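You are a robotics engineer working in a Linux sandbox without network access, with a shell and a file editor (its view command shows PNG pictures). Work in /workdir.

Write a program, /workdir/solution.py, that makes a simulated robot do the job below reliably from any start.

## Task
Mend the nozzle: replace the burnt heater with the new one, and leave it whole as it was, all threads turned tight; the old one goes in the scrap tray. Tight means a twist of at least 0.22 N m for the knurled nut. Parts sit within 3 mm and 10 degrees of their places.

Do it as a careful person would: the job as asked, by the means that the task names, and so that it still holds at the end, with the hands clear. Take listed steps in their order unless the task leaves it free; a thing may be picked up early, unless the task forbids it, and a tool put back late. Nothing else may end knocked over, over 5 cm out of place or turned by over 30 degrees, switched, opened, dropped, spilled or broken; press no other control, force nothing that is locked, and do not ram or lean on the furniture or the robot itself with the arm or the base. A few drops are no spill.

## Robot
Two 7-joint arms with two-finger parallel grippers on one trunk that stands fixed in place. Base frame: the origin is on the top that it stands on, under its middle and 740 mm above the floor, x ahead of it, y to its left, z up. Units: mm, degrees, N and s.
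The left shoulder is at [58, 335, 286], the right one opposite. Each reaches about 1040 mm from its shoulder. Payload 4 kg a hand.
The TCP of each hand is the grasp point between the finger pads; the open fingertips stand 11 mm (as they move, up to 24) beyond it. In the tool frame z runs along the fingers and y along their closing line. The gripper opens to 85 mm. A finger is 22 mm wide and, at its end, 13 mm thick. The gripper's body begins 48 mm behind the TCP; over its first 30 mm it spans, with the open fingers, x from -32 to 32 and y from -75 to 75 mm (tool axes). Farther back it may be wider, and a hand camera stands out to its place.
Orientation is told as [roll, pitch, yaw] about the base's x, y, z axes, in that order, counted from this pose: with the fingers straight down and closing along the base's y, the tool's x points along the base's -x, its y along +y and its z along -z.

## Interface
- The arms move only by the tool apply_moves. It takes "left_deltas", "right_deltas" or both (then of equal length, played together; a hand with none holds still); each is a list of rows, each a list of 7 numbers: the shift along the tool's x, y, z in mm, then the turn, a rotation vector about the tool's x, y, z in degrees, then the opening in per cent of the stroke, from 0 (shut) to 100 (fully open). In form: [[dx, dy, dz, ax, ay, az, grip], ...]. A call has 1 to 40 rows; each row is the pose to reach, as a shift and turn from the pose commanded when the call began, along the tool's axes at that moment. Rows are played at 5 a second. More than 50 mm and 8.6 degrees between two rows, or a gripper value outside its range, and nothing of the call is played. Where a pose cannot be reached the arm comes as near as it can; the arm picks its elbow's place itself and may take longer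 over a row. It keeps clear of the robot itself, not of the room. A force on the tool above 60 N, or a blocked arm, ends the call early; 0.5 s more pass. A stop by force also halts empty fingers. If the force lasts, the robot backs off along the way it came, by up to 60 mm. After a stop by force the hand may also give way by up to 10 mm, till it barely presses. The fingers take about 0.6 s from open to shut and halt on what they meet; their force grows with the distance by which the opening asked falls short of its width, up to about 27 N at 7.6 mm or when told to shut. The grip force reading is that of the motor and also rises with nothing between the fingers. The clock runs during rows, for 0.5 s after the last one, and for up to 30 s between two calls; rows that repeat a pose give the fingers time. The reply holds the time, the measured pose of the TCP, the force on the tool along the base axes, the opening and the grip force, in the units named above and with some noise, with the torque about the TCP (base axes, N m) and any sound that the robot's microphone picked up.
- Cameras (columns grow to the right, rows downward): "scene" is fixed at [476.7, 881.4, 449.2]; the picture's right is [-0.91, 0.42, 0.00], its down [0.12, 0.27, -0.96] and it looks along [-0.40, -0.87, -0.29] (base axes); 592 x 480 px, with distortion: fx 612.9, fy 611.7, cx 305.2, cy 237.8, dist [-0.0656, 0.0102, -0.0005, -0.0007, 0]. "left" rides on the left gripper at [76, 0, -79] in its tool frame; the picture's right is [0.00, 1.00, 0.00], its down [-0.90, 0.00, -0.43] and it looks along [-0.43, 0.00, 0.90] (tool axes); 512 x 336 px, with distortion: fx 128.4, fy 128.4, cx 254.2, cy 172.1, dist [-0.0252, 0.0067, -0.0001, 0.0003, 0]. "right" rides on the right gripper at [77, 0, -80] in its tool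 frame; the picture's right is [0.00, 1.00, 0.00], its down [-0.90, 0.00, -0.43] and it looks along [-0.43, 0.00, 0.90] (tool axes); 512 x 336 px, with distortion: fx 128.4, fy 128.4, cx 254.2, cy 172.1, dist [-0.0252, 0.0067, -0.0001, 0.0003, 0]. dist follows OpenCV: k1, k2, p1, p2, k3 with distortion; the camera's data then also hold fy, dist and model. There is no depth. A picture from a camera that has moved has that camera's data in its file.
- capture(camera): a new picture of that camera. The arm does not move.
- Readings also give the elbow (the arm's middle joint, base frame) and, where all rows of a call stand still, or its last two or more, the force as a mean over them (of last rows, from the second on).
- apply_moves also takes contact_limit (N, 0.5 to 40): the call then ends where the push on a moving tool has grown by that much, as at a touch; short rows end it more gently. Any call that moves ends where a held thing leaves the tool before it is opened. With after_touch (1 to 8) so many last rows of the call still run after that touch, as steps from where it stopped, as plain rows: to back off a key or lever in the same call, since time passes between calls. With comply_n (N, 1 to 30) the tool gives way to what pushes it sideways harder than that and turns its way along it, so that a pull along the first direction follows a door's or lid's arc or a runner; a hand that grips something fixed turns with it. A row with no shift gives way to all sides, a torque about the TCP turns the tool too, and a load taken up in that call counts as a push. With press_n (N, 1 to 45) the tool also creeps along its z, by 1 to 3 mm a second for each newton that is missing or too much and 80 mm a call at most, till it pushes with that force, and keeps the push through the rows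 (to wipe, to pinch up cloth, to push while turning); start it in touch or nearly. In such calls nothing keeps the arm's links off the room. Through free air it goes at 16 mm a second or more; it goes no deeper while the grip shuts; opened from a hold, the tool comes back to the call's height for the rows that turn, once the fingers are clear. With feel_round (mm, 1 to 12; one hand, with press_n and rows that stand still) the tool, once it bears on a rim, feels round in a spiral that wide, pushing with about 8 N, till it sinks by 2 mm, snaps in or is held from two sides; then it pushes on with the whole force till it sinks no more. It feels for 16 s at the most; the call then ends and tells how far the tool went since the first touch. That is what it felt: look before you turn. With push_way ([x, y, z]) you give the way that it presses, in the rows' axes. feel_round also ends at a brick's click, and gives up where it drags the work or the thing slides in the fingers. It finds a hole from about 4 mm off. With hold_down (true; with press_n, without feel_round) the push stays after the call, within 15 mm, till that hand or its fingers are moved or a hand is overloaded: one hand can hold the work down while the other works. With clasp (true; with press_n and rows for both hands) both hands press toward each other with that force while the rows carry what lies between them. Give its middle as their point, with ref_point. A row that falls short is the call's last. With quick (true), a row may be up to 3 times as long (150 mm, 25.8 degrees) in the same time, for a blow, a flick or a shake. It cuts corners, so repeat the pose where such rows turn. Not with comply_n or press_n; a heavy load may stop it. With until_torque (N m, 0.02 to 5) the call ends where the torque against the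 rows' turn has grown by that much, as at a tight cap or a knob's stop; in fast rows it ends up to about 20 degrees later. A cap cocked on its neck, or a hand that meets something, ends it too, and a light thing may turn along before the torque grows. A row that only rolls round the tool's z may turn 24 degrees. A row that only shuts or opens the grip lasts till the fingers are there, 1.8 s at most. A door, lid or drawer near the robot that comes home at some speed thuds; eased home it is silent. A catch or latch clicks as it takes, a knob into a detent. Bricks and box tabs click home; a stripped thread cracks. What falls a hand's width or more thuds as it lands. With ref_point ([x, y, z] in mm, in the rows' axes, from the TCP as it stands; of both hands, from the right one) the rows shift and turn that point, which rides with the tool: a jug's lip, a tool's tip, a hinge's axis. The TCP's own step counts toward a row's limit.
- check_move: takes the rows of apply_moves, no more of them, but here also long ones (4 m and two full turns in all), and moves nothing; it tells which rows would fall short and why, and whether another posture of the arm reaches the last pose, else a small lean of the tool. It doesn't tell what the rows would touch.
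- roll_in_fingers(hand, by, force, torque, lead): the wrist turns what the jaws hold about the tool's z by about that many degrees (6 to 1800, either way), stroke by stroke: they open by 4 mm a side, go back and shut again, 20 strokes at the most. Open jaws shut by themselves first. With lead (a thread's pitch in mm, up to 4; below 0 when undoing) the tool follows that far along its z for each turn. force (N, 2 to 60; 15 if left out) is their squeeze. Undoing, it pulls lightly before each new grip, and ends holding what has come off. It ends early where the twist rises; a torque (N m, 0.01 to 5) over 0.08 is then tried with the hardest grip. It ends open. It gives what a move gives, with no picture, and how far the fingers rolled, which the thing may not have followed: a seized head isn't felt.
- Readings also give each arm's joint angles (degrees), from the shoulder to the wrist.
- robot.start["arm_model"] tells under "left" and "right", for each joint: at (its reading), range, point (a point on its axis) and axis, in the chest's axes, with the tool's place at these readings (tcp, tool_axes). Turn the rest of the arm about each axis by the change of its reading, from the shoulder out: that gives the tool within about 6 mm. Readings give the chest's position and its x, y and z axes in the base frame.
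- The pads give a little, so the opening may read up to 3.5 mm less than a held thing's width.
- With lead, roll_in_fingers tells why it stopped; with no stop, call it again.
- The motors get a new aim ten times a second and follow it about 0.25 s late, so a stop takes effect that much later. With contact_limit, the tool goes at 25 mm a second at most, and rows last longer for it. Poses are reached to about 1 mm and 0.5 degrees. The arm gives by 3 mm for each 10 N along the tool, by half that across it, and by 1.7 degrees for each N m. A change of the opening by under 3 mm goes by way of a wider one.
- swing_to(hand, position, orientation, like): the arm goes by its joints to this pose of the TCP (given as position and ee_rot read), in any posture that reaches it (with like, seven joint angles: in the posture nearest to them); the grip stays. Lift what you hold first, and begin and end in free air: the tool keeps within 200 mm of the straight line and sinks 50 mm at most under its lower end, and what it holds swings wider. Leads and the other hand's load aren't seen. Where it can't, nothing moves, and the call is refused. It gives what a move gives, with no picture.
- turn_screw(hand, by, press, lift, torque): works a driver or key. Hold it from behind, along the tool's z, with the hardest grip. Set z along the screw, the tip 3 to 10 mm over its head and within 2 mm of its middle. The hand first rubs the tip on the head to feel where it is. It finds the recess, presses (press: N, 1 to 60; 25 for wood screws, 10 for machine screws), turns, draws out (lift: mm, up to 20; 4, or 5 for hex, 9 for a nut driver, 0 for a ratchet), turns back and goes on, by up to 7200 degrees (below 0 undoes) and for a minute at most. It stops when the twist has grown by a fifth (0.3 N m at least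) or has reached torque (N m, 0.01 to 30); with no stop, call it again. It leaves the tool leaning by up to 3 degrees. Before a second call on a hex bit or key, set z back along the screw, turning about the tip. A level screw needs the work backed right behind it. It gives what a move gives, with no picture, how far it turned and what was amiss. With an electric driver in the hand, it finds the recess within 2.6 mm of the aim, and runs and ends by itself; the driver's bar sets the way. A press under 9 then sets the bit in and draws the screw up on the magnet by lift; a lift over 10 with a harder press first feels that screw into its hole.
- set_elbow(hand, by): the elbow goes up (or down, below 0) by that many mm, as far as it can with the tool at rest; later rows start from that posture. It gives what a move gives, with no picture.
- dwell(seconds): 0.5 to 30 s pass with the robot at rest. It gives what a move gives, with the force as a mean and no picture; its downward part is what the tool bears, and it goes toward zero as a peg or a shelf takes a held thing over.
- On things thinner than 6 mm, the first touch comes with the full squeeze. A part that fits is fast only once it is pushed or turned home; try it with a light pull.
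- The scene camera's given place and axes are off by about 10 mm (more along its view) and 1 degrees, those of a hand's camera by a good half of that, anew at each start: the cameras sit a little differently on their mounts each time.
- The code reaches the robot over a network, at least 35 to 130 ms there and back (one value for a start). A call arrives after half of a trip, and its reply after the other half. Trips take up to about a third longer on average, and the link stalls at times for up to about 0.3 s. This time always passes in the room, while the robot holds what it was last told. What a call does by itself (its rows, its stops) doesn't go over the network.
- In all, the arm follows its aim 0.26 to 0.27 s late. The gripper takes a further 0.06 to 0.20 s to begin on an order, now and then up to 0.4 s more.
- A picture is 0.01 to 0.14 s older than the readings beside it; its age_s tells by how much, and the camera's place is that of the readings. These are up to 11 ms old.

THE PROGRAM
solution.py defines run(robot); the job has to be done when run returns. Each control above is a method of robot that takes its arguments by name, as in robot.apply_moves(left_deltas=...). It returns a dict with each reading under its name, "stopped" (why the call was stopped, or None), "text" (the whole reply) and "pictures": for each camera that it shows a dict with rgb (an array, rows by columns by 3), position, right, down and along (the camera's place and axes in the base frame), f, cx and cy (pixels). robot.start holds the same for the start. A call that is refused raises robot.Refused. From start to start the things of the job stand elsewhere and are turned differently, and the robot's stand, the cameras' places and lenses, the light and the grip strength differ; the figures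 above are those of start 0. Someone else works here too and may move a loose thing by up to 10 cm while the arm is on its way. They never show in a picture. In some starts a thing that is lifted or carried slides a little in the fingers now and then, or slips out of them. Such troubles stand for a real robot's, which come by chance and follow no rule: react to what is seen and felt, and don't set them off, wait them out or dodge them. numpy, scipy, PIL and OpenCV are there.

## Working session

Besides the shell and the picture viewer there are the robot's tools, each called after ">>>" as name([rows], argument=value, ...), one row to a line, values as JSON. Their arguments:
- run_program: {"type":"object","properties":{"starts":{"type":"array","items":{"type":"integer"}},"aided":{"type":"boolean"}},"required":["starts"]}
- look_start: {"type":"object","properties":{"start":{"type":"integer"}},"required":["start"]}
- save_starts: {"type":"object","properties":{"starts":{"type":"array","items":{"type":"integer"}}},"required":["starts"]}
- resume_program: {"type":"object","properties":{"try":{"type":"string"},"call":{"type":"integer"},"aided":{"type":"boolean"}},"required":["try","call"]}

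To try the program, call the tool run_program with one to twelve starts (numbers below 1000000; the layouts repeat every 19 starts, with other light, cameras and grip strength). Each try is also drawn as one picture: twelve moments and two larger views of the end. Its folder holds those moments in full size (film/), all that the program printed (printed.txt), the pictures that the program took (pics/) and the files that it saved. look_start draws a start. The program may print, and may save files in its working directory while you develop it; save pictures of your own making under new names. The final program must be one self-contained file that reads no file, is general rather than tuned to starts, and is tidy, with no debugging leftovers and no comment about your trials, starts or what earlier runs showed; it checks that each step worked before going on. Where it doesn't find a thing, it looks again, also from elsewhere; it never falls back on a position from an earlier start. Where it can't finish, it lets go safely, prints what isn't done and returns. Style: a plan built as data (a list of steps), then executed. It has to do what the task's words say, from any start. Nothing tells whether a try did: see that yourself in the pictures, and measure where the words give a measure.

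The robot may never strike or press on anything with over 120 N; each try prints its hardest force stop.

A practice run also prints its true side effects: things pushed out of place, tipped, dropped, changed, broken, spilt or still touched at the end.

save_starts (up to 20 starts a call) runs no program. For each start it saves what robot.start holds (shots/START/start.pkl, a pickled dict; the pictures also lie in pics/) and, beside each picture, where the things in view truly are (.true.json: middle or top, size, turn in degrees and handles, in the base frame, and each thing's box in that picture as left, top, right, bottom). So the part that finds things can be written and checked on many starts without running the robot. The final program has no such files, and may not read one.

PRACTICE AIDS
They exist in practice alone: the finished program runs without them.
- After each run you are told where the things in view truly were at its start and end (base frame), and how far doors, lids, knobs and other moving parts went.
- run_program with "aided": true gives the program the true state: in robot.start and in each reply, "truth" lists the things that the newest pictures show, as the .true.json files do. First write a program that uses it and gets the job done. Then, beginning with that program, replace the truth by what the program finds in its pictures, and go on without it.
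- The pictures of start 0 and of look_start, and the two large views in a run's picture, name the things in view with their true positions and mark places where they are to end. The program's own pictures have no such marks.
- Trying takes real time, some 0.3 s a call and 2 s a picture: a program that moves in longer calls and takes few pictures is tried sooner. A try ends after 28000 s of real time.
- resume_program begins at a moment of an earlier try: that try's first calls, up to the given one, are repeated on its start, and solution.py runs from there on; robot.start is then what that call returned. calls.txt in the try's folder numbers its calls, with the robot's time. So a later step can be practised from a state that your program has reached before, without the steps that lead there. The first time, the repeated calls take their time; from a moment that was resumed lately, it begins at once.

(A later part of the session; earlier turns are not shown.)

```bash
cd /workdir; cat src/a_geom.py src/b_parts.py
```

```text
"""Mend the nozzle: swap its burnt heater for the new one and put it together again.

Lengths are in mm, angles in degrees, and poses are 4 x 4 matrices in the robot's base frame.
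"""
from collections import namedtuple
from dataclasses import dataclass
from itertools import islice

import cv2
import numpy as np
from scipy.spatial.transform import Rotation


class Trouble(Exception):
    """A step did not work out."""


# ---------------------------------------------------------------- geometry

def spin(axis, degrees):
    """Rotation about 'x', 'y' or 'z' as a pose; an array of angles gives an array of poses."""
    angle = np.radians(degrees)
    i, j = {'x': (1, 2), 'y': (2, 0), 'z': (0, 1)}[axis]
    pose = np.tile(np.eye(4), np.shape(angle) + (1, 1))
    pose[..., i, i] = pose[..., j, j] = np.cos(angle)
    pose[..., j, i] = np.sin(angle)
    pose[..., i, j] = -np.sin(angle)
    return pose


def at(x=0.0, y=0.0, z=0.0, yaw=0.0):
    """Upright pose at a point; arrays give an array of poses."""
    x, y, z, yaw = np.broadcast_arrays(x, y, z, yaw)
    pose = spin('z', yaw)
    pose[..., :3, 3] = np.stack([x, y, z], -1)
    return pose


def twist(step):
    """Pose from a shift and a rotation vector; rows of them give an array of poses."""
    step = np.asarray(step, float)
    pose = at(*step.T[:3])
    pose[..., :3, :3] = Rotation.from_rotvec(step[..., 3:], degrees=True).as_matrix()
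    return pose


def step_between(start, end):
    """Shift and rotation vector that lead from one pose to another, in the first one's axes."""
    relative = np.linalg.inv(start) @ end
    return np.r_[relative[:3, 3], Rotation.from_matrix(relative[:3, :3]).as_rotvec(degrees=True)]


def carry(pose, points):
    """Points given in a pose's frame, in the base frame."""
    return np.asarray(points, float) @ np.swapaxes(pose[..., :3, :3], -1, -2) + pose[..., None, :3, 3]


def place_of(pose):
    return pose[..., :3, 3]


def yaw_of(pose):
    """Heading of a pose, taken from its y axis so that a tilt about that axis leaves it alone."""
    return np.degrees(np.arctan2(-pose[..., 0, 1], pose[..., 1, 1]))


def raised(pose, height):
    return at(z=height) @ pose


def wrap(degrees):
    return (degrees + 180.0) % 360.0 - 180.0


def norm(vectors):
    return np.sqrt(dot(vectors, vectors))


def unit(vectors):
    return vectors / np.maximum(norm(vectors), 1e-9)[..., None]


def dot(a, b):
    return np.einsum('...i,...i->...', a, b)


def tool_pose(x, y, z, yaw, tilt=0.0):
    """Tool pointing down, its camera looking towards yaw; tilt leans the wrist that way."""
    return at(x, y, z, yaw) @ spin('y', tilt + 180.0)


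def tool_numbers(pose):
    """The inverse of tool_pose."""
    level = spin('z', -yaw_of(pose)) @ pose
    return np.r_[place_of(pose), yaw_of(pose), np.degrees(np.arctan2(-level[0, 2], -level[2, 2]))]


Solid = namedtuple('Solid', 'pose half radius')


def block(pose, low, high):
    low, high = np.array(low, float), np.array(high, float)
    return Solid(pose @ at(*(low + high) / 2), (high - low) / 2, 0.0)


def drum(pose, radius, bottom, top):
    return Solid(pose @ at(z=(bottom + top) / 2), np.array([0, 0, (top - bottom) / 2]), radius)


def rod(start, end, radius):
    start, end = np.array(start, float), np.array(end, float)
    x, y, z = end - start
    pose = at(*start, np.degrees(np.arctan2(y, x))) @ spin('y', np.degrees(np.arctan2(np.hypot(x, y), z)))
    return drum(pose, radius, 0, norm(end - start))


def distance_to(solids, points):
    """Distance from each point to the nearest solid, negative inside."""
    def corner(a, b):
        return np.sqrt(np.maximum(a, 0) ** 2 + np.maximum(b, 0) ** 2) + np.minimum(np.maximum(a, b), 0)

    poses, half, radius = (np.array(column, np.float32) for column in zip(*solids))
    frames = np.linalg.inv(poses)
    flat = np.reshape(points, (-1, 3)).astype(np.float32).T
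    x, y, z = (np.abs(frames[:, k, :3] @ flat + frames[:, k, 3:]) - half[:, k, None] for k in range(3))
    return corner(corner(x, y) - radius[:, None], z).min(0).reshape(np.shape(points)[:-1])


# ---------------------------------------------------------------- the robot's body

STROKE = 85.0
UPPER_ARM, FOREARM, HAND = 420.8, 314.3, 309.5
FINGERS_DOWN = spin('y', 180.0)
MAST = [drum(at(), 48, 0, 95), block(at(), (-112, -30, 90), (70, 30, 116)),
        rod((0, 0, 110), (-190, 0, 1000), 19)]


def fingertip(width):
    """How far the fingertips stand beyond the TCP at this opening."""
    return 57.15 * np.sqrt(1 - (width / 114.3 - 0.103) ** 2) - 32.85


def hand_balls(width):
    """Balls (x, y, z, radius) in the tool frame that cover the hand at this opening."""
    tip, half = fingertip(width), width / 2
    finger = [(-5, half + 6, tip - 7, 8), (5, half + 6, tip - 7, 8), (0, half + 6, tip - 20, 13),
              (0, half + 9, tip - 35, 15), (0, half + 16, tip - 52, 19), (0, 57, -64, 29), (52, 22, -168, 26)]
    body = [(0, 0, -z, 43) for z in (88, 125, 165, 205, 245, 280)]
    cameras = [(80, -14, -90, 22), (80, 14, -90, 22), (55, 0, -108, 14), (-38, 0, -100, 25)]
    return np.array(finger + [(x, -y, z, r) for x, y, z, r in finger] + body + cameras, float)


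def posture(shoulder, poses, swivel=0.0):
    """Joint angles, elbows and wrists for tool poses, the elbow swung from upright by swivel."""
    side = np.sign(shoulder[1])
    wrist = place_of(poses) - HAND * poses[..., :3, 2]
    span = norm(wrist - shoulder)[..., None]
    out = (wrist - shoulder) / span
    up = unit(np.array([0, 0, 1.0]) - out[..., 2:] * out)
    up = np.cos(np.radians(swivel)) * up + np.sin(np.radians(swivel)) * np.cross(out, up)
    along = np.clip((UPPER_ARM ** 2 - FOREARM ** 2 + span ** 2) / (2 * span), -UPPER_ARM + 0.01, UPPER_ARM - 0.01)
    upper = along * out + np.sqrt(UPPER_ARM ** 2 - along ** 2) * up
    lower = wrist - shoulder - upper

    def aim(frame, direction, prefer):
        """Roll and bend that point a frame's z along a direction, the roll within 90 degrees of prefer."""
        x, y, z = np.moveaxis(np.einsum('...ji,...j->...i', frame[..., :3, :3], direction), -1, 0)
        roll, bend = np.degrees(np.arctan2(y, x)), np.degrees(np.arctan2(np.hypot(x, y), z))
        flip = np.abs(wrap(roll - prefer)) > 90 if prefer is not None else False
        roll, bend = wrap(roll + 180 * flip), np.where(flip, -bend, bend)
        return frame @ spin('z', roll) @ spin('y', bend), roll, bend

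    frame, q1, q2 = aim(np.eye(4), upper, np.degrees(np.arctan2(out[..., 1], out[..., 0])))
    frame, q3, q4 = aim(frame, lower, None)
    frame, q5, q6 = aim(frame, poses[..., :3, 2], 0.0)
    q7 = wrap(yaw_of(np.swapaxes(frame, -1, -2) @ poses) - 180)
    joints = np.stack([-side * q1, q2, side * q3, q4, side * q5, q6, side * q7], -1)
    return joints, shoulder + upper, wrist


def joint_room(joints):
    """Degrees left to the nearest joint's comfortable limit."""
    limits = np.array([165, 100, 165, 143, 165, 112, 150])
    return np.minimum(np.min(limits - np.abs(joints), -1), joints[..., 3] - 20)


def arm_solids(shoulder, elbow, tool, width):
    """A resting arm as an obstacle."""
    wrist = carry(tool, [(0, 0, -HAND)])[0]
    joints = [drum(at(*point), radius, -radius, radius) for point, radius in ((elbow, 62), (wrist, 52))]
    return joints + [rod(shoulder, elbow, 52), rod(elbow, wrist, 48), drum(tool, 45, -HAND, -48),
                     block(tool, (-62, -75, -185), (105, 75, -45)),
                     block(tool, (-15, -width / 2 - 25, -50), (15, width / 2 + 25, fingertip(width)))]


def pedestal(shoulder):
    foot = at(*shoulder[:2])
    return [drum(foot, 47, 0, 230), block(foot, (-56, -26, 0), (0, 26, 135)), drum(foot, 53, 230, 330)]


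# ---------------------------------------------------------------- the things of the job

POST_TOP = 152.0
PLATE = (45.0, 50.0, 10.0)
PLUG = ((20.0, -8.0, 3.0), (37.0, 8.0, 19.0))
PLUG_REACH = 44.0
TRAY, TRAY_FLOOR = (75.0, 60.0, 30.0), 4.0
LEAFLET_LEAN = 28.0
PITCH, THREAD = 1.5, 6.2
TIGHT = 0.22


@dataclass(eq=False)
class Part:
    """A round part that fits over the post. Its pose is the middle of its foot, x towards its plug or slot."""
    name: str
    radius: float
    bore: float
    height: float
    seat: float
    colour: str
    key: str = ''
    place: str = 'post'
    pose: np.ndarray = None

    @property
    def reach(self):
        return PLUG_REACH if self.key == 'plug' else self.radius

    @property
    def clear_opening(self):
        return 2 * self.radius + 22

    def solids(self):
        plug = [block(self.pose, PLUG[0], (PLUG_REACH,) + PLUG[1][1:])] if self.key == 'plug' else []
        return [drum(self.pose, self.radius, 0, self.height)] + plug

    def balls(self, pose):
        """Balls that cover the part at a pose."""
        around = [(x * self.radius / 2, y * self.radius / 2, z) for x in (-1, 1) for y in (-1, 1)
                  for z in (6, self.height - 6)]
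        points = around + [(PLUG_REACH - 10, 0, 10)] * (self.key == 'plug')
        return np.c_[carry(pose, points), np.full(len(points), 12.0)]

    def grip(self, tilt):
        """Tool pose that holds the part when it stands at the origin, the camera looking along x."""
        tip = fingertip(2 * self.radius)
        lowest = max(POST_TOP - 43 - tip - self.seat - 8 * abs(np.sin(np.radians(tilt))), 1.8)
        edge = 11.0 if tilt >= 0 else -11.0
        return tool_pose(edge * np.cos(np.radians(2 * tilt)), 0, lowest, 0, tilt) @ at(edge, 0, -tip)


def nozzle_parts():
    parts = [Part('nut', 18.5, 12.0, 15.0, 119.0, 'brass'),
             Part('ring', 26.0, 12.8, 9.0, 110.0, 'red'),
             Part('guard', 26.0, 22.5, 60.0, 50.0, 'steel', 'slot'),
             Part('burnt heater', 20.5, 15.5, 50.0, 50.0, 'black', 'plug'),
             Part('new heater', 20.5, 15.5, 50.0, 50.0, 'yellow', 'plug', 'bench')]
    return {part.name: part for part in parts}


def post_solids(pose):
    x, y, z = PLATE
    return [block(pose, (-x, -y, 0), (x, y, z)), drum(pose, 30, 0, 50), block(pose, (0, -14, 40), (42, 14, 62)),
            drum(pose, 15, 0, POST_TOP)]


def tray_solids(pose):
    x, y, z = TRAY
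    return [block(pose @ spin('z', turn), (long - 4, -short, 0), (long, short, z))
            for turn, long, short in ((0, x, y), (90, y, x), (180, x, y), (270, y, x))]


def leaflet_solids(pose):
    """The leaning board, its stand and the stores behind it. The pose is the middle of its foot, y pointing back."""
    return [block(pose @ spin('x', -LEAFLET_LEAN), (-216, -6, 0), (216, 40, 306)),
            block(pose, (-216, 0, 0), (216, 200, 10)), block(pose, (-600, 150, 0), (600, 500, 270))]
```

```bash
cd /workdir; cat src/c_vision.py src/d_arm.py
```

```text
# ---------------------------------------------------------------- pictures

def ramp(values, low, high):
    return np.clip((values - low) / (high - low), 0, 1)


class View:
    """A picture, sorted by colour, with its camera's place and what of the robot may block its sight."""

    def __init__(self, camera, picture, blockers):
        self.camera, self.picture, self.blockers = camera, picture, blockers
        self.frame = at(*picture['position'])
        self.frame[:3, :3] = np.transpose([picture[axis] for axis in ('right', 'down', 'along')])
        rgb = picture['rgb'].astype(np.float32)
        self.rgb = rgb / np.median(rgb[:len(rgb) // 2 + 20].reshape(-1, 3), 0).clip(20)
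        red, green, blue = cv2.split(self.rgb)
        bright = self.rgb.max(-1)
        shades = {'blue': blue - np.maximum(red, green),
                  'red': red - np.maximum(green, blue) - np.maximum(green - blue, 0),
                  'yellow': np.minimum(red, green) - blue}
        self.maps = {name: ramp(shade / (bright + 0.15), 0.1, 0.3) for name, shade in shades.items()}
        self.maps['black'] = ramp(bright, 0.55, 0.35)
        self.maps['white'] = 2 * self.rgb.min(-1)
        self.maps['grey'] = 1 - np.max([self.maps[name] for name in ('red', 'yellow')], 0)

    def pixels(self, points):
        """Columns and rows of points given in the camera's frame, and which of them are in the picture."""
        picture, depth = self.picture, np.maximum(points[..., 2], 1)
        k1, k2, p1, p2, k3 = (float(k) for k in picture['dist'])
        x, y = points[..., 0] / depth, points[..., 1] / depth
        r2 = np.minimum(x * x + y * y, 9)
        stretch = 1 + r2 * (k1 + r2 * (k2 + r2 * k3))
        u = float(picture['f']) * (x * stretch + 2 * p1 * x * y + p2 * (r2 + 2 * x * x)) + float(picture['cx'])
        v = float(picture['fy']) * (y * stretch + 2 * p2 * x * y + p1 * (r2 + 2 * y * y)) + float(picture['cy'])
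        rows, columns = self.rgb.shape[:2]
        return u, v, (depth > 20) & (u > 1) & (u < columns - 2) & (v > 1) & (v < rows - 2)

    def sample(self, image, points):
        u, v, _ = self.pixels(points.astype(np.float32))
        return cv2.remap(image, u, v, cv2.INTER_LINEAR, borderMode=cv2.BORDER_REPLICATE)


def in_sight(eye, points, solids):
    """Which points no solid hides from the eye."""
    way = eye - points
    steps = np.minimum(np.r_[4:160:6, 160:700:18][:, None], norm(way) - 30)
    return np.min(distance_to(solids, points + steps[..., None] * unit(way)), 0) > -1.0


# ---------------------------------------------------------------- matching shapes to pictures

Prism = namedtuple('Prism', 'pose rim normals height colour')
UP = np.array([0, 0, 1.0])


def round_prism(radius, bottom, top, colour, count=28):
    normals = spin('z', np.arange(count) * 360 / count)[:, :3, 0]
    return Prism(at(z=bottom), radius * normals, normals, top - bottom, colour)


def box_prism(low, high, colour, pose=np.eye(4), count=7):
    half, sides = np.subtract(high, low) / 2, spin('z', np.arange(0, 360, 90))[:, :3]
    rim = [(side[:, 0] + share * side[:, 1]) * half for side in sides for share in np.linspace(-0.8, 0.8, count)]
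    return Prism(pose @ at(*(low + half)[:2], low[2]), np.array(rim), sides[..., 0].repeat(count, 0), 2 * half[2], colour)


def edges(prism, eyes):
    """For each eye: points on a prism's edges, unit steps outwards across the sight, and the edges' kinds.

    The kind is the number of faces seen at the edge: 0 for a hidden one, 1 on the outline and 2 inside it.
    """
    eyes = eyes[:, None]
    side_seen = (dot(eyes - prism.rim, prism.normals) > 0).astype(int)
    along = np.cross(UP, prism.normals)
    pieces = [(prism.rim, along, side_seen + (eyes[..., 2] < 0)),
              (prism.rim + prism.height * UP, along, side_seen + (eyes[..., 2] > prism.height))]
    radius = norm(prism.rim)
    if np.ptp(radius) < 0.01 and prism.height > 20:
        distance = np.maximum(norm(eyes[..., :2]), radius[0])
        turn = np.arctan2(eyes[..., 1], eyes[..., 0]) + np.repeat([1, -1], 5) * np.arccos(radius[0] / distance)
        flanks = radius[0] * np.stack([np.cos(turn), np.sin(turn), 0 * turn], -1)
        pieces.append((flanks + np.tile(np.linspace(0.1, 0.9, 5), 2)[:, None] * prism.height * UP, UP,
                       (distance > radius[0] + 9) + np.zeros(10, int)))
    kinds = np.hstack([kind for *_, kind in pieces])
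    points, along = (np.hstack([np.broadcast_to(piece[k], piece[2].shape + (3,)) for piece in pieces]) for k in (0, 1))
    across = unit(np.cross(points - eyes, along))
    return points, across * np.sign(dot(across, points - prism.height / 2 * UP))[..., None], kinds


def match(model, poses, view, frames, scale, by_colour, solids=()):
    """How well a model agrees with a view at each pose: the summed agreement of its edge points, and their weight.

    Each point compares the picture a step (scale, in mm) inside the edge with that a step outside,
    by plain contrast and, to the share by_colour, by the prism's colour. Solids hide points as for the first pose.
    """
    total = weight = 0.0
    for prism in model:
        to_camera = np.linalg.inv(frames) @ poses @ prism.pose
        eyes = place_of(np.linalg.inv(to_camera))
        points, outward, kinds = edges(prism, eyes)
        step = outward * np.maximum(scale, 0.8 * to_camera[:, 2, 3] / view.picture['f'])[:, None, None]
        inner, outer = carry(to_camera, points - step), carry(to_camera, points + step)
        weights = np.array([0, 1, 0.5 * (1 - by_colour)])[kinds] * view.pixels(outer)[2]
        if solids:
            first = np.reshape(poses, (-1, 4, 4))[0] @ prism.pose
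            weights *= in_sight(carry(first, eyes[:1]), carry(first, points[0]), solids + view.blockers)
        contrast = norm(view.sample(view.rgb, inner) - view.sample(view.rgb, outer))
        agreement = contrast / (contrast + 0.25)
        if prism.colour and by_colour:
            tint = view.sample(view.maps[prism.colour], inner) - view.sample(view.maps[prism.colour], outer)
            agreement += by_colour * (kinds == 1) * (np.clip(tint, -1, 1) - agreement)
        total, weight = total + np.sum(weights * agreement, -1), weight + np.sum(weights, -1)
    return total, weight


def climb(score, spread, rounds, count=120):
    """Search for the best offsets by sampling ever more narrowly round the best ones so far.

    score(offsets, progress) rates the rows of offsets; the first row is the present guess.
    """
    chance, mean, cover = np.random.default_rng(0), np.zeros(len(spread)), np.diag(np.square(spread))
    weights = np.log((count // 4 + 1) / np.arange(1, count // 4 + 1))
    weights /= weights.sum()
    for progress in np.linspace(0, 1, rounds):
        steps = chance.multivariate_normal(0 * mean, cover, count // 2)
        steps = np.vstack([0 * mean, steps, -steps])
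        best = steps[np.argsort(-score(mean + steps, progress))[:len(weights)]]
        mean, cover = mean + weights @ best, 0.3 * cover + 0.7 * (weights * best.T) @ best
    return mean


# ---------------------------------------------------------------- moving one arm

NO_ROUTE = 'there is no clear way'


def rows_between(start, end):
    """How many rows of a travel lie between poses given as polar numbers (see Arm.polar)."""
    out, around, up, turn, tilt = (end - start).T
    arc = np.maximum(start[..., 0], end[..., 0]) * np.radians(around)
    return np.maximum(np.sqrt(out ** 2 + up ** 2 + arc ** 2) / 30, np.hypot(around + turn, tilt) / 7.5)


class Arm:
    """One arm: its readings, its commanded pose, the part it holds and that part's pose in the tool frame."""

    def __init__(self, robot, name, readings):
        self.robot, self.name, self.readings = robot, name, readings
        x, y, _ = robot.start['arm_model'][name]['point'][0]
        self.shoulder = np.array([x, y, 0.0]) + robot.start['chest position']
        self.side = np.sign(y)
        self.aim = self.pose
        self.opening = STROKE
        self.part = self.hold = None

    def reading(self, what):
        return np.array(self.readings[f'{self.name}_{what}'], float)

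    @property
    def pose(self):
        pose = at(*self.reading('position'))
        pose[:3, :3] = Rotation.from_euler('xyz', self.reading('ee_rot'), degrees=True).as_matrix()
        return pose @ FINGERS_DOWN

    @property
    def width(self):
        return float(self.reading('grip_width'))

    def grips(self, part):
        return -5 < self.width - 2 * part.radius < 2.5

    def rest_pose(self):
        return tool_pose(-30, self.side * 670, 450, 180 + self.side * 90)

    def rows(self, poses, openings):
        percent = np.clip(np.broadcast_to(openings, len(poses)) / STROKE * 100, 0, 100)
        rows, turn = [], np.zeros(3)
        for pose, grip in zip(poses, percent):
            shift, short = np.split(step_between(self.aim, pose), 2)
            turn = min(short, short - 360 * unit(short), key=lambda way: norm(way - turn))
            rows.append(np.r_[shift, turn, grip].tolist())
        return {f'{self.name}_deltas': rows}

    def play(self, poses, openings=None, **options):
        """Run through the poses, one row each. Returns why the robot stopped early, or None."""
        openings = np.broadcast_to(self.opening if openings is None else openings, len(poses))
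        for first in range(0, len(poses), 40):
            batch, grips = poses[first:first + 40], openings[first:first + 40]
            reply = self.robot.apply_moves(**self.rows(batch, grips), **options)
            self.readings.update(reply)
            stopped = reply['stopped']
            if not stopped and norm(place_of(self.pose) - place_of(batch[-1])) > 12:
                stopped = 'the arm fell short'
            if stopped:
                self.aim = self.aim_after_stop(batch, stopped)
                return stopped
            self.aim, self.opening = batch[-1], float(grips[-1])
        return None

    def aim_after_stop(self, poses, why):
        if "row's line" not in why:
            return self.pose
        ends = np.concatenate([[self.aim], poses])
        start, leg = place_of(ends[:-1]), np.diff(place_of(ends), axis=0)
        share = np.clip(dot(place_of(self.pose) - start, leg) / np.maximum(dot(leg, leg), 1e-9), 0, 1)
        row = np.argmin(norm(start + share[:, None] * leg - place_of(self.pose)))
        return ends[row] @ twist(step_between(ends[row], ends[row + 1]) * share[row])

    def line(self, goal, mm=30.0, degrees=8.0):
        step = step_between(self.aim, goal)
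        count = int(np.ceil(max(norm(step[:3]) / mm, norm(step[3:]) / degrees, 1)))
        return [self.aim @ twist(step * k / count) for k in range(1, count + 1)]

    def go(self, goal, mm=30.0, **options):
        """Straight move. Returns why the robot stopped early, or None."""
        return self.play(self.line(goal, mm), **options)

    def set_opening(self, width):
        self.play([self.aim] * 3, width)

    def let_go(self, width, retreat):
        self.part = None
        self.play([self.aim] * 3 + self.line(retreat, 15), width)

    def can_follow(self, poses):
        poses = poses[::-1][::len(poses) // 40 + 1][::-1]
        return 'fall short' not in self.robot.check_move(**self.rows(poses, self.opening))['text']

    def swing(self, goal):
        """Go by the joints to a pose, elbow up. Returns whether the arm got there."""
        angles = Rotation.from_matrix((goal @ FINGERS_DOWN)[:3, :3]).as_euler('xyz', degrees=True)
        try:
            reply = self.robot.swing_to(hand=self.name, position=place_of(goal).tolist(), orientation=angles.tolist(),
                                        like=posture(self.shoulder, goal)[0].tolist())
        except self.robot.Refused:
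            return False
        self.readings.update(reply)
        arrived = not reply['stopped'] and norm(place_of(self.pose) - place_of(goal)) < 8
        self.aim = goal if arrived else self.pose
        return arrived

    def room(self, poses, width, solids, load=()):
        """Margin at each tool pose: clearance beyond the least allowed, or room in the joints."""
        joints, elbow, wrist = posture(self.shoulder, poses)
        hand = np.vstack([hand_balls(width), *load])
        points = carry(poses, hand[:, :3])
        high = hand[:, 2] < -55
        bench = np.min(points[..., high, 2] - hand[high, 3], -1)
        share = np.linspace(0, 1, 7)[:, None]
        forearm = wrist[..., None, :] + share * (elbow - wrist)[..., None, :]
        upper_arm = elbow[..., None, :] + 0.7 * share * (self.shoulder - elbow)[..., None, :]
        points = np.concatenate([points, forearm], -2)
        gaps = distance_to(solids + pedestal(self.shoulder), points) - np.r_[hand[:, 3], np.full(7, 48)]
        clearance = np.minimum(np.min(gaps, -1), np.min(distance_to(solids, upper_arm), -1) - 56)
        return np.minimum(np.minimum(clearance, bench - 8), 2 * joint_room(joints))

    def polar(self, pose):
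        """A tool pose as seen from the shoulder: distance, bearing, height, turn of the wrist and tilt."""
        x, y, z, yaw, tilt = tool_numbers(pose) - np.r_[self.shoulder[:2], 0, 0, 0]
        bearing = np.degrees(np.arctan2(y, x))
        return np.array([np.hypot(x, y), bearing, z, wrap(yaw - bearing - 180), tilt])

    def path(self, corners, step=1.0):
        """Tool poses along the legs between corners given as polar numbers, so many rows apart."""
        numbers = []
        for start, end in zip(corners, corners[1:]):
            count = int(np.ceil(rows_between(start, end) / step))
            numbers += [start + (end - start) * k / count for k in range(1, count + 1)]
        distance, bearing, z, turn, tilt = np.transpose(numbers or corners[-1:])
        x, y = self.shoulder[:2, None] + distance * [np.cos(np.radians(bearing)), np.sin(np.radians(bearing))]
        return tool_pose(x, y, z, bearing + 180 + turn, tilt)

    def routes(self, goal, width, solids):
        """Clear paths to a pose: plain ones over the top first, then those that a random search finds."""
        load = [self.part.balls(self.hold)] if self.part else []
        ends = np.array([self.aim, goal])
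        room_at_ends = self.room(ends, width, solids, load)
        start, end = self.polar(self.aim), self.polar(goal)

        def clear(*corners):
            poses = self.path(corners, 0.4)
            away = norm(place_of(poses[:, None] - ends))
            needed = np.minimum(np.min(np.minimum(room_at_ends - 1.5, 8) + 0.08 * away, -1), 18)
            return np.all(self.room(poses, width, solids, load) >= needed)

        def shortened(corners):
            skip = next(k for k in range(len(corners) - 1, 0, -1) if k == 1 or clear(corners[0], corners[k]))
            return corners[:1] + (shortened(corners[skip:]) if skip < len(corners) - 1 else corners[-1:])

        for level in min(start[2], end[2]) + np.array([0, 35, 70, 110, 160, 220]):
            corners = [start, *(np.r_[e[:2], max(e[2], level), e[3:]] for e in (start, end)), end]
            if clear(*corners):
                yield self.path(corners)
        chance = np.random.default_rng(0)
        low, high = np.minimum(start, end) - (100, 20, 0, 60, 10), np.maximum(start, end) + (100, 20, 200, 60, 10)
        trees = [[start]], [[end]]
        for k in range(3000):
            own, other = trees[k % 2], trees[1 - k % 2]
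            target = chance.uniform(low, high)
            branch = own[np.argmin(rows_between(np.array([b[-1] for b in own]), target))]
            tip = branch[-1] + (target - branch[-1]) * min(1, chance.uniform(1, 6) / rows_between(branch[-1], target))
            if clear(branch[-1], tip):
                own.append(branch + [tip])
                twig = other[np.argmin(rows_between(np.array([b[-1] for b in other]), tip))]
                if clear(tip, twig[-1]):
                    yield self.path(shortened((own[-1] + twig[::-1])[::1 - 2 * (k % 2)]))
                    trees = [[start]], [[end]]

    def travel(self, goal, solids, opening=None):
        """Go to a pose on a clear path. Returns why the arm did not get there, or None."""
        width = self.width if self.part or opening is None else max(self.width, opening)
        for poses in islice(self.routes(goal, width, solids), 12):
            if self.can_follow(poses):
                return self.play(np.concatenate([poses[:-1], [goal, goal]]), opening)
        return NO_ROUTE
```

```bash
cd /workdir; cat src/e_plan.py src/f_job.py
```

```text
# ---------------------------------------------------------------- the bench, and ways to move a part on it

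YAWS = np.arange(0.0, 360.0, 10.0)
TILTS = np.array([0.0, 15.0, -15.0, 30.0, -30.0, 45.0, 60.0])
NO_WAY = -1000.0

Move = namedtuple('Move', 'score arm grip goal place')


def hover_height(pose, place):
    """How far a part has to rise from where it stands before it can go sideways."""
    return POST_TOP + 12 - pose[2, 3] if place == 'post' else 55.0


class Bench:
    """What is known of the things on the bench, and of the room that they leave."""

    def __init__(self, arms):
        self.arms = arms
        self.worker = self.work_yaws = None
        self.parts = nozzle_parts()
        self.post = self.tray = self.leaflet = None
        self.barred = []

    def seat(self, part):
        return raised(self.post, part.seat)

    def things(self, without=None, over_post=False):
        """Solids of all that stands on the bench, but for one part and, if asked, the nozzle."""
        solids = list(MAST)
        for pose, shape in ((self.leaflet, leaflet_solids), (self.tray, tray_solids),
                            (None if over_post else self.post, post_solids)):
            solids += shape(pose) if pose is not None else []
        for part in self.parts.values():
            away = part is without or part.place == 'hand' or (over_post and part.place == 'post')
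            solids += part.solids() if part.pose is not None and not away else []
        return solids

    def obstacles(self, arm, without=None, over_post=False):
        """The things, and the other arm, which is taken to be at rest."""
        other, = (a for a in self.arms if a is not arm)
        rest = other.rest_pose()
        elbow = posture(other.shoulder, rest)[1]
        return (self.things(without, over_post) + pedestal(other.shoulder)
                + arm_solids(other.shoulder, elbow, rest, STROKE))

    def margins(self, arm, part, pose, place, tilts=TILTS[:1]):
        """The arm's margin for each tilt and yaw of the tool, holding a part at a pose and lifting it."""
        tools = at(*place_of(pose), YAWS) @ np.array([part.grip(tilt) for tilt in tilts])[:, None]
        way_up = at(z=np.linspace(0, hover_height(pose, place), 3 + (place == 'post')))[:, None, None] @ tools
        margin = arm.room(way_up, part.clear_opening, self.obstacles(arm, part, place == 'post')).min(0)
        for who, tool in self.barred:
            alike = (norm(place_of(tools - tool)[..., :2]) < 30) & (norm(norm((tools - tool)[..., :3, :3])) < 0.55)
            margin[alike & (who is arm)] = -1
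        return margin

    def grip_scores(self, part, pose, place, arms, tilts):
        """How good each arm, tilt and yaw is for holding a part at a pose."""
        scores = np.full((2, len(TILTS), len(YAWS)), NO_WAY)
        for arm in arms:
            margin = self.margins(arm, part, pose, place, TILTS[:tilts])
            merit = np.minimum(margin, 24) + margin / 50 - 0.3 * np.abs(TILTS[:tilts, None])
            scores[self.arms.index(arm), :tilts] = np.where(margin >= 1, merit - 8 * (arm is not self.worker), NO_WAY)
        return scores

    def first_grips(self, part):
        """Scores of the grips on a part where it is now; in a hand, only the present grip counts."""
        arms = {'hand': [], 'post': [self.worker]}.get(part.place, self.arms)
        scores = self.grip_scores(part, part.pose, part.place, arms, len(TILTS))
        for index, arm in enumerate(self.arms):
            if arm.part is part:
                yaw, tilt = tool_numbers(at(yaw=yaw_of(part.pose)) @ np.linalg.inv(arm.hold))[3:]
                scores[index, np.argmin(np.abs(TILTS - tilt)), round(yaw / 10) % len(YAWS)] = 26
        return scores

    def outline(self):
        """Hull of the feet of all that is known to stand on the bench."""
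        circle = carry(spin('z', YAWS), [(1.0, 0, 0)])[:, 0]
        corners = np.array([(x, y, 0) for x in (-1, 1) for y in (-1, 1)])
        feet = [arm.shoulder + 47 * circle for arm in self.arms]
        feet += [48 * circle, carry(self.post, corners * PLATE), carry(self.tray, corners * TRAY),
                 carry(self.leaflet, corners * (210, 0, 0))]
        feet += [carry(part.pose, part.radius * circle) for part in self.parts.values()
                 if part.place == 'bench' and part.pose is not None]
        return cv2.convexHull(np.vstack(feet)[:, :2].astype(np.float32))

    def free_spots(self, part, is_bare):
        """Spots on the bench where a part can stand, each with its cost, the best first and none close together."""
        steps = np.arange(-360, 361, 12.0)
        spots = carry(self.post, [(x, y, 0) for x in steps for y in steps])
        outline = self.outline()
        inside = np.array([cv2.pointPolygonTest(outline, (x, y), True) for x, y, _ in spots]) - part.radius
        solids = self.things(part) + [solid for arm in self.arms for solid in pedestal(arm.shoulder)]
        gap = np.min([distance_to(solids, spots + (0, 0, z)) for z in (3, 50, 100)], 0) - part.reach
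        cost = 0.04 * norm(spots - place_of(self.post)) - 0.4 * np.minimum(gap, 32) - 0.2 * np.minimum(inside, 30)
        chosen = []
        for index in np.argsort(cost):
            if gap[index] > 10 and inside[index] > -20 and all(norm(spots[index] - spots[k]) > 30 for k in chosen):
                chosen += [index] if is_bare(spots[index], part.reach) else []
        return [(at(*spots[index]), cost[index] - cost[chosen[0]]) for index in chosen]

    def goals(self, part, place, is_bare):
        """Where the part may end, each with its cost and the scores of the grips there."""
        if place == 'post':
            scores = self.grip_scores(part, self.seat(part), place, [self.worker], 1)
            plug_hidden = np.interp(np.abs(wrap(YAWS - yaw_of(self.post))), (55, 56, 110), (-NO_WAY, 10, 0))
            return [(self.seat(part), scores - plug_hidden * (part.key == 'plug'))]
        if place == 'tray':
            spots = [(self.tray @ at(x, y, TRAY_FLOOR), np.hypot(x, y) / 5) for x in (0, -20, 20) for y in (0, -6, 6)]
            arms, tilts = self.arms, len(TILTS)
        else:
            spots, arms, tilts = self.free_spots(part, is_bare)[:40], [self.worker], 1
        return [(spot, self.grip_scores(part, spot, place, arms, tilts) - cost) for spot, cost in spots]

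    def next_move(self, part, place, is_bare):
        """The best move that brings a part to its place, or else to a spot from which it can be brought there."""
        def hops(start, end):
            """Scores by turn of the part, arm, tilt and yaw at the start."""
            turns = np.arange(len(YAWS))
            return np.array([np.minimum(start, np.roll(end, -k, -1)) - abs(wrap(YAWS[k])) / 90 for k in turns])

        def best(scores, goal, goal_place):
            turn, arm, tilt, yaw = np.unravel_index(np.argmax(scores), scores.shape)
            grip = spin('z', YAWS[yaw] - yaw_of(part.pose)) @ part.grip(TILTS[tilt])
            if not (keyed and goal_place == 'post'):
                goal = at(*place_of(goal), yaw_of(part.pose) + YAWS[turn])
            return Move(scores.max(), self.arms[arm], grip, goal, goal_place)

        keyed = bool(part.key) and place == 'post'
        needed = round((yaw_of(self.post) - yaw_of(part.pose)) / 10) % len(YAWS)
        allowed = np.where(keyed & (np.arange(len(YAWS)) != needed), NO_WAY, 0.0)
        start = self.first_grips(part)
        goals = self.goals(part, place, is_bare)
        moves = [best(hops(start, end) + allowed[:, None, None, None], goal, place) for goal, end in goals]
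        if place != 'bench' and max(move.score for move in moves) < 0:
            ends = np.max([end for _, end in goals], 0)
            for spot, cost in self.free_spots(part, is_bare)[:50]:
                middle = self.grip_scores(part, spot, 'bench', self.arms, len(TILTS))
                onward = hops(middle, ends).max((1, 2, 3))
                onward = np.roll(onward[::-1], needed + 1) if keyed else np.full(len(YAWS), onward.max())
                first = hops(start, middle)
                both = np.minimum(first, onward[:, None, None, None]) + (first + onward[:, None, None, None]) / 10
                moves.append(best(both - cost / 2 - 14, spot, 'bench'))
        move = max(moves, key=lambda move: move.score, default=None)
        if move is None or move.score < NO_WAY / 2:
            raise Trouble(f'no arm can bring the {part.name} to the {place}')
        return move

    def choose_worker(self):
        """Take the arm with the most room at the post, and note the yaws through which it can turn there."""
        nut, runs = self.parts['nut'], []
        for arm in self.arms:
            margin = np.minimum(self.margins(arm, nut, self.seat(nut), 'post')[0], 40)
            runs += [(arm, first, np.roll(margin, -k)[:count])
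                     for k, first in enumerate(YAWS) for count in range(6, 28)]
        self.worker, first, margin = max(runs, key=lambda run: np.sum(run[2]) if min(run[2]) >= 4 else min(run[2]))
        if min(margin) < 1:
            raise Trouble('neither arm has room to work on the nozzle')
        self.work_yaws = first + YAWS[:len(margin)]


# ---------------------------------------------------------------- the steps of the job

SHIFTS = [at(yaw=a) @ at(r, yaw=-a) for r, step in ((1.2, 90), (2.2, 60), (3.4, 45)) for a in range(0, 360, step)]
TURNS = [at(yaw=sign * angle) for angle in np.arange(3.5, 30, 3.5) for sign in (1, -1)]


class Job:
    """The steps that the plan names. Each one checks its result and raises Trouble if it cannot get it."""

    def __init__(self, robot):
        readings = dict(robot.start)
        self.arms = [Arm(robot, name, readings) for name in ('left', 'right')]
        self.bench = Bench(self.arms)
        self.eyes = Eyes(robot, self.bench)
        self.undone = None

    # ---- getting about

    def travel(self, arm, goal, opening=None):
        """Move one arm on a clear path, after sending the other one to its rest."""
        for other in self.arms:
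            if other is not arm and norm(place_of(other.aim - other.rest_pose())) > 10:
                self.drive(other, other.rest_pose(), STROKE)
        self.drive(arm, goal, opening)

    def drive(self, arm, goal, opening):
        why = arm.travel(goal, self.bench.obstacles(arm), opening)
        if why == NO_ROUTE:
            self.bench.barred.append((arm, goal))
        if why:
            raise Trouble(f'the {arm.name} arm did not get there: {why}')

    def look_round(self):
        """Raise both hands and swing them to their rests, taking pictures of the bench on the way."""
        for rank, arm in enumerate(sorted(self.arms, key=lambda arm: -arm.side * arm.pose[1, 3])):
            arm.go(raised(arm.aim, max(0, 400 - arm.aim[2, 3])))
            lookouts = [tool_pose(330, arm.side * 100, 400, 180 - arm.side * 10),
                        tool_pose(330, arm.side * 450, 400, 180 + arm.side * 10), arm.rest_pose()]
            for lookout in lookouts[1 - rank:]:
                arrived = arm.swing(lookout)
                self.eyes.look(arm.name)
            if not arrived:
                raise Trouble(f'the {arm.name} arm cannot get out of the way')
        self.eyes.look('scene')

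    # ---- finding things

    def find_fixtures(self):
        self.eyes.find_fixtures()
        self.bench.choose_worker()

    def measure_nozzle(self):
        """Look at the nozzle from several sides, which also tells how the hand's camera is mounted."""
        bench, arm = self.bench, self.bench.worker
        x, y, _ = place_of(bench.post)
        yaws = np.linspace(bench.work_yaws[1], bench.work_yaws[-2], 4)
        views = []
        for yaw, height in zip(yaws, (215, 185, 215, 185)):
            self.travel(arm, tool_pose(x, y, height, yaw))
            views.append(self.eyes.look(arm.name))
        self.eyes.measure_nozzle(views)
        for part in bench.parts.values():
            if part.place == 'post':
                part.pose = bench.seat(part)

    # ---- moving parts

    def bring(self, name, place):
        """Bring a part to the post, the bench or the tray."""
        part = self.bench.parts[name]
        for _ in range(10):
            try:
                if part.pose is None:
                    self.search(part)
                if part.place != 'hand':
                    self.pick(part, self.bench.next_move(part, place, self.eyes.is_bare))
                self.put(part, self.bench.next_move(part, place, self.eyes.is_bare))
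                if part.place == place:
                    return
            except Trouble as trouble:
                last = trouble
                log('TROUBLE', trouble)
                self.recover(part)
        raise last

    def search(self, part):
        self.eyes.search(part)

    def recover(self, part):
        for arm in self.arms:
            if arm.part is part and not arm.grips(part):
                part.pose, part.place = None, 'bench'
                arm.let_go(part.clear_opening, arm.aim)
            elif arm.part is part:
                part.pose = at(*place_of(arm.aim @ arm.hold), yaw_of(arm.aim @ arm.hold))

    def pick(self, part, move):
        arm, up = move.arm, hover_height(part.pose, part.place)
        tool = part.pose @ move.grip
        self.travel(arm, raised(tool, up), part.clear_opening)
        if part.place != 'post':
            before = part.pose
            self.eyes.confirm(arm, part)
            shift = place_of(part.pose - before)
            if norm(shift) > 6 or (part.key and abs(wrap(yaw_of(part.pose) - yaw_of(before))) > 15):
                raise Trouble(f'the {part.name} is not where it was')
            tool = at(*shift) @ tool
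        blocked = arm.play(at(z=np.r_[np.arange(up, 0, -5), 0]) @ tool, contact_limit=8)
        if not blocked:
            arm.set_opening(0)
        if blocked or not arm.grips(part):
            arm.let_go(part.clear_opening, raised(tool, up))
            raise Trouble(f'the fingers missed the {part.name}')
        self.lift(arm, part)

    def lift(self, arm, part):
        """Raise a part that the fingers have shut on."""
        tool = at(*place_of(arm.pose - arm.aim)) @ arm.aim
        arm.part, arm.hold = part, np.linalg.inv(tool) @ part.pose
        arm.hold[1, 3] = 0
        up, part.place = hover_height(part.pose, part.place), 'hand'
        why = arm.go(raised(arm.aim, up), 10)
        part.pose = at(*place_of(arm.aim @ arm.hold), yaw_of(part.pose))
        if why or not arm.grips(part):
            raise Trouble(f'the {part.name} did not come up: {why}')

    def put(self, part, move):
        arm, goal = move.arm, move.goal
        up = hover_height(goal, move.place)
        self.travel(arm, raised(goal, up) @ np.linalg.inv(arm.hold))
        self.eyes.check_hold(arm)
        arm.go(raised(goal, up if move.place == 'post' else 22) @ np.linalg.inv(arm.hold), 12)
        if move.place == 'post':
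            goal = self.thread_on(arm, part, raised(goal, THREAD * (part.name == 'nut')))
        elif abs(self.lower(arm, goal)) > 4:
            arm.go(raised(goal, up) @ np.linalg.inv(arm.hold))
            raise Trouble(f'the {part.name} did not come to rest at the height of the {move.place}')
        part.pose, part.place = goal, move.place
        arm.let_go(part.clear_opening, raised(arm.aim, up))
        self.eyes.check_placed(arm, part)

    def lower(self, arm, goal):
        """Lower the held part till it touches. Returns how far above the goal its foot then is."""
        tool = goal @ np.linalg.inv(arm.hold)
        start = arm.aim[2, 3] - tool[2, 3]
        heights = np.r_[np.arange(start - 2, 8, -4.0), np.arange(min(start - 1, 8), -6, -2.0)]
        arm.play(at(z=heights) @ tool, contact_limit=5)
        if not arm.grips(arm.part):
            raise Trouble(f'the {arm.part.name} slipped out of the fingers')
        return arm.pose[2, 3] - tool[2, 3]

    def thread_on(self, arm, part, seat):
        """Lower the held part over the post, feeling for the way where it catches. Returns its pose."""
        shifts, turns, goal = list(SHIFTS), list(TURNS), seat
        while (above := self.lower(arm, goal)) > 3.5:
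            log('caught', part.name, round(above, 1))
            nudges = turns if part.key and above < 24 else shifts
            arm.go(raised(arm.aim, 2.5 if nudges else hover_height(seat, 'post') - above))
            if not nudges:
                raise Trouble(f'the {part.name} does not go down the post')
            goal = seat @ nudges.pop(0)
            arm.go(at(z=arm.aim[2, 3] - (goal @ np.linalg.inv(arm.hold))[2, 3]) @ goal @ np.linalg.inv(arm.hold))
        log('seated', part.name, round(above, 1))
        return seat

    # ---- the nut

    def stroke_yaws(self):
        """The tool's yaws at the two ends of a stroke on the nut; undoing goes from the first to the second."""
        yaws = self.bench.work_yaws
        half = min(90, (yaws[-1] - yaws[0]) / 2 - 5)
        return np.mean(yaws) - half, np.mean(yaws) + half

    def on_nut(self, yaws, undone):
        """Tool poses that hold the nut when it is so many degrees undone."""
        nut = self.bench.parts['nut']
        return at(*place_of(self.bench.post)[:2], nut.seat + PITCH * np.array(undone) / 360, yaws) @ nut.grip(0)

    def take_nut(self, yaw, undone):
        """Open the fingers, turn the wrist to a yaw and shut them on the nut."""
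        arm, nut = self.bench.worker, self.bench.parts['nut']
        now = yaw + wrap(yaw_of(arm.aim) - yaw)
        way = self.on_nut(np.linspace(now, yaw, int(abs(now - yaw) / 20) + 2), undone)
        poses = np.concatenate([way[:1], way, way[-1:].repeat(4, 0)])
        why = arm.play(poses, [2 * nut.radius + 13] * (len(poses) - 3) + [0] * 3)
        if why or not arm.grips(nut):
            raise Trouble(f'the fingers missed the nut: {why}')

    def reach_nut(self, yaw, undone):
        arm, tool = self.bench.worker, self.on_nut(yaw, undone)
        self.travel(arm, raised(tool, 45), self.bench.parts['nut'].clear_opening)
        if arm.go(tool, 5, contact_limit=8):
            arm.go(raised(tool, 45))
            raise Trouble('the fingers do not get down to the nut')

    def unscrew(self):
        """Undo the nut stroke by stroke till it yields to a light pull, and lift it off."""
        arm, nut = self.bench.worker, self.bench.parts['nut']
        first, last = self.stroke_yaws()
        sweep = np.linspace(0, last - first, int((last - first) / 18) + 2)[1:]
        self.reach_nut(first, 0)
        for turned in np.arange(0, 8 * 360, last - first):
            undone = min(turned, 360 * THREAD / PITCH)
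            self.take_nut(first, undone)
            why = arm.play(self.on_nut(first + sweep, undone + sweep))
            if why:
                raise Trouble(f'the nut does not turn: {why}')
            if turned + sweep[-1] > 3 * 360 and not arm.go(raised(arm.aim, 8), 2, contact_limit=5):
                self.undone = turned + sweep[-1]
                log('undone', self.undone)
                nut.pose = raised(self.bench.seat(nut), arm.pose[2, 3] - self.on_nut(0, 0)[2, 3])
                return self.lift(arm, nut)
        raise Trouble('the nut does not come off')

    def screw_on(self):
        """Run the nut down stroke by stroke and tighten it."""
        arm, nut = self.bench.worker, self.bench.parts['nut']
        first, last = self.stroke_yaws()
        sweep = np.linspace(0, last - first, int((last - first) / 15) + 2)[1:]
        left = 360 * THREAD / PITCH
        self.reach_nut(last, left)
        while left > -720:
            self.take_nut(last, max(left, 0))
            stopped = arm.play(self.on_nut(last - sweep, max(left, 0) - sweep), until_torque=0.15)
            left -= (last - yaw_of(arm.pose) + 20) % 360 - 20
            if stopped:
                break
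        log('left', left)
        for _ in range(3):
            self.take_nut(last, 0)
            t0 = arm.reading('wrist_torque')
            why = arm.play(self.on_nut(last - np.arange(1, 31), 0), until_torque=0.4)
            log('tight', why, wrap(last - yaw_of(arm.pose)), t0, arm.reading('wrist_torque'))
        arm.let_go(nut.clear_opening, raised(arm.aim, 45))
        nut.pose = self.bench.seat(nut)

    def withdraw(self):
        arm = self.bench.worker
        self.travel(arm, arm.rest_pose(), STROKE)


PLAN = [
    ('look round the bench', Job.look_round),
    ('find the nozzle, the tray and the leaflet', Job.find_fixtures),
    ('measure the nozzle', Job.measure_nozzle),
    ('unscrew the nut', Job.unscrew),
    ('set the nut aside', Job.bring, 'nut', 'bench'),
    ('set the clamp ring aside', Job.bring, 'ring', 'bench'),
    ('set the heat guard aside', Job.bring, 'guard', 'bench'),
    ('put the burnt heater in the scrap tray', Job.bring, 'burnt heater', 'tray'),
    ('fit the new heater', Job.bring, 'new heater', 'post'),
    ('refit the heat guard', Job.bring, 'guard', 'post'),
    ('refit the clamp ring', Job.bring, 'ring', 'post'),
    ('set the nut on its thread', Job.bring, 'nut', 'post'),
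    ('screw the nut tight', Job.screw_on),
    ('take the hands away', Job.withdraw),
]


def run(robot):
    job = Job(robot)
    for index, (title, step, *arguments) in enumerate(PLAN):
        try:
            log('==', title)
            step(job, *arguments)
        except (Trouble, robot.Refused) as trouble:
            print(f'Stopped: {trouble}. Not done: ' + '; '.join(title for title, *_ in PLAN[index:]) + '.')
            return
    print('The nozzle is mended.')
```

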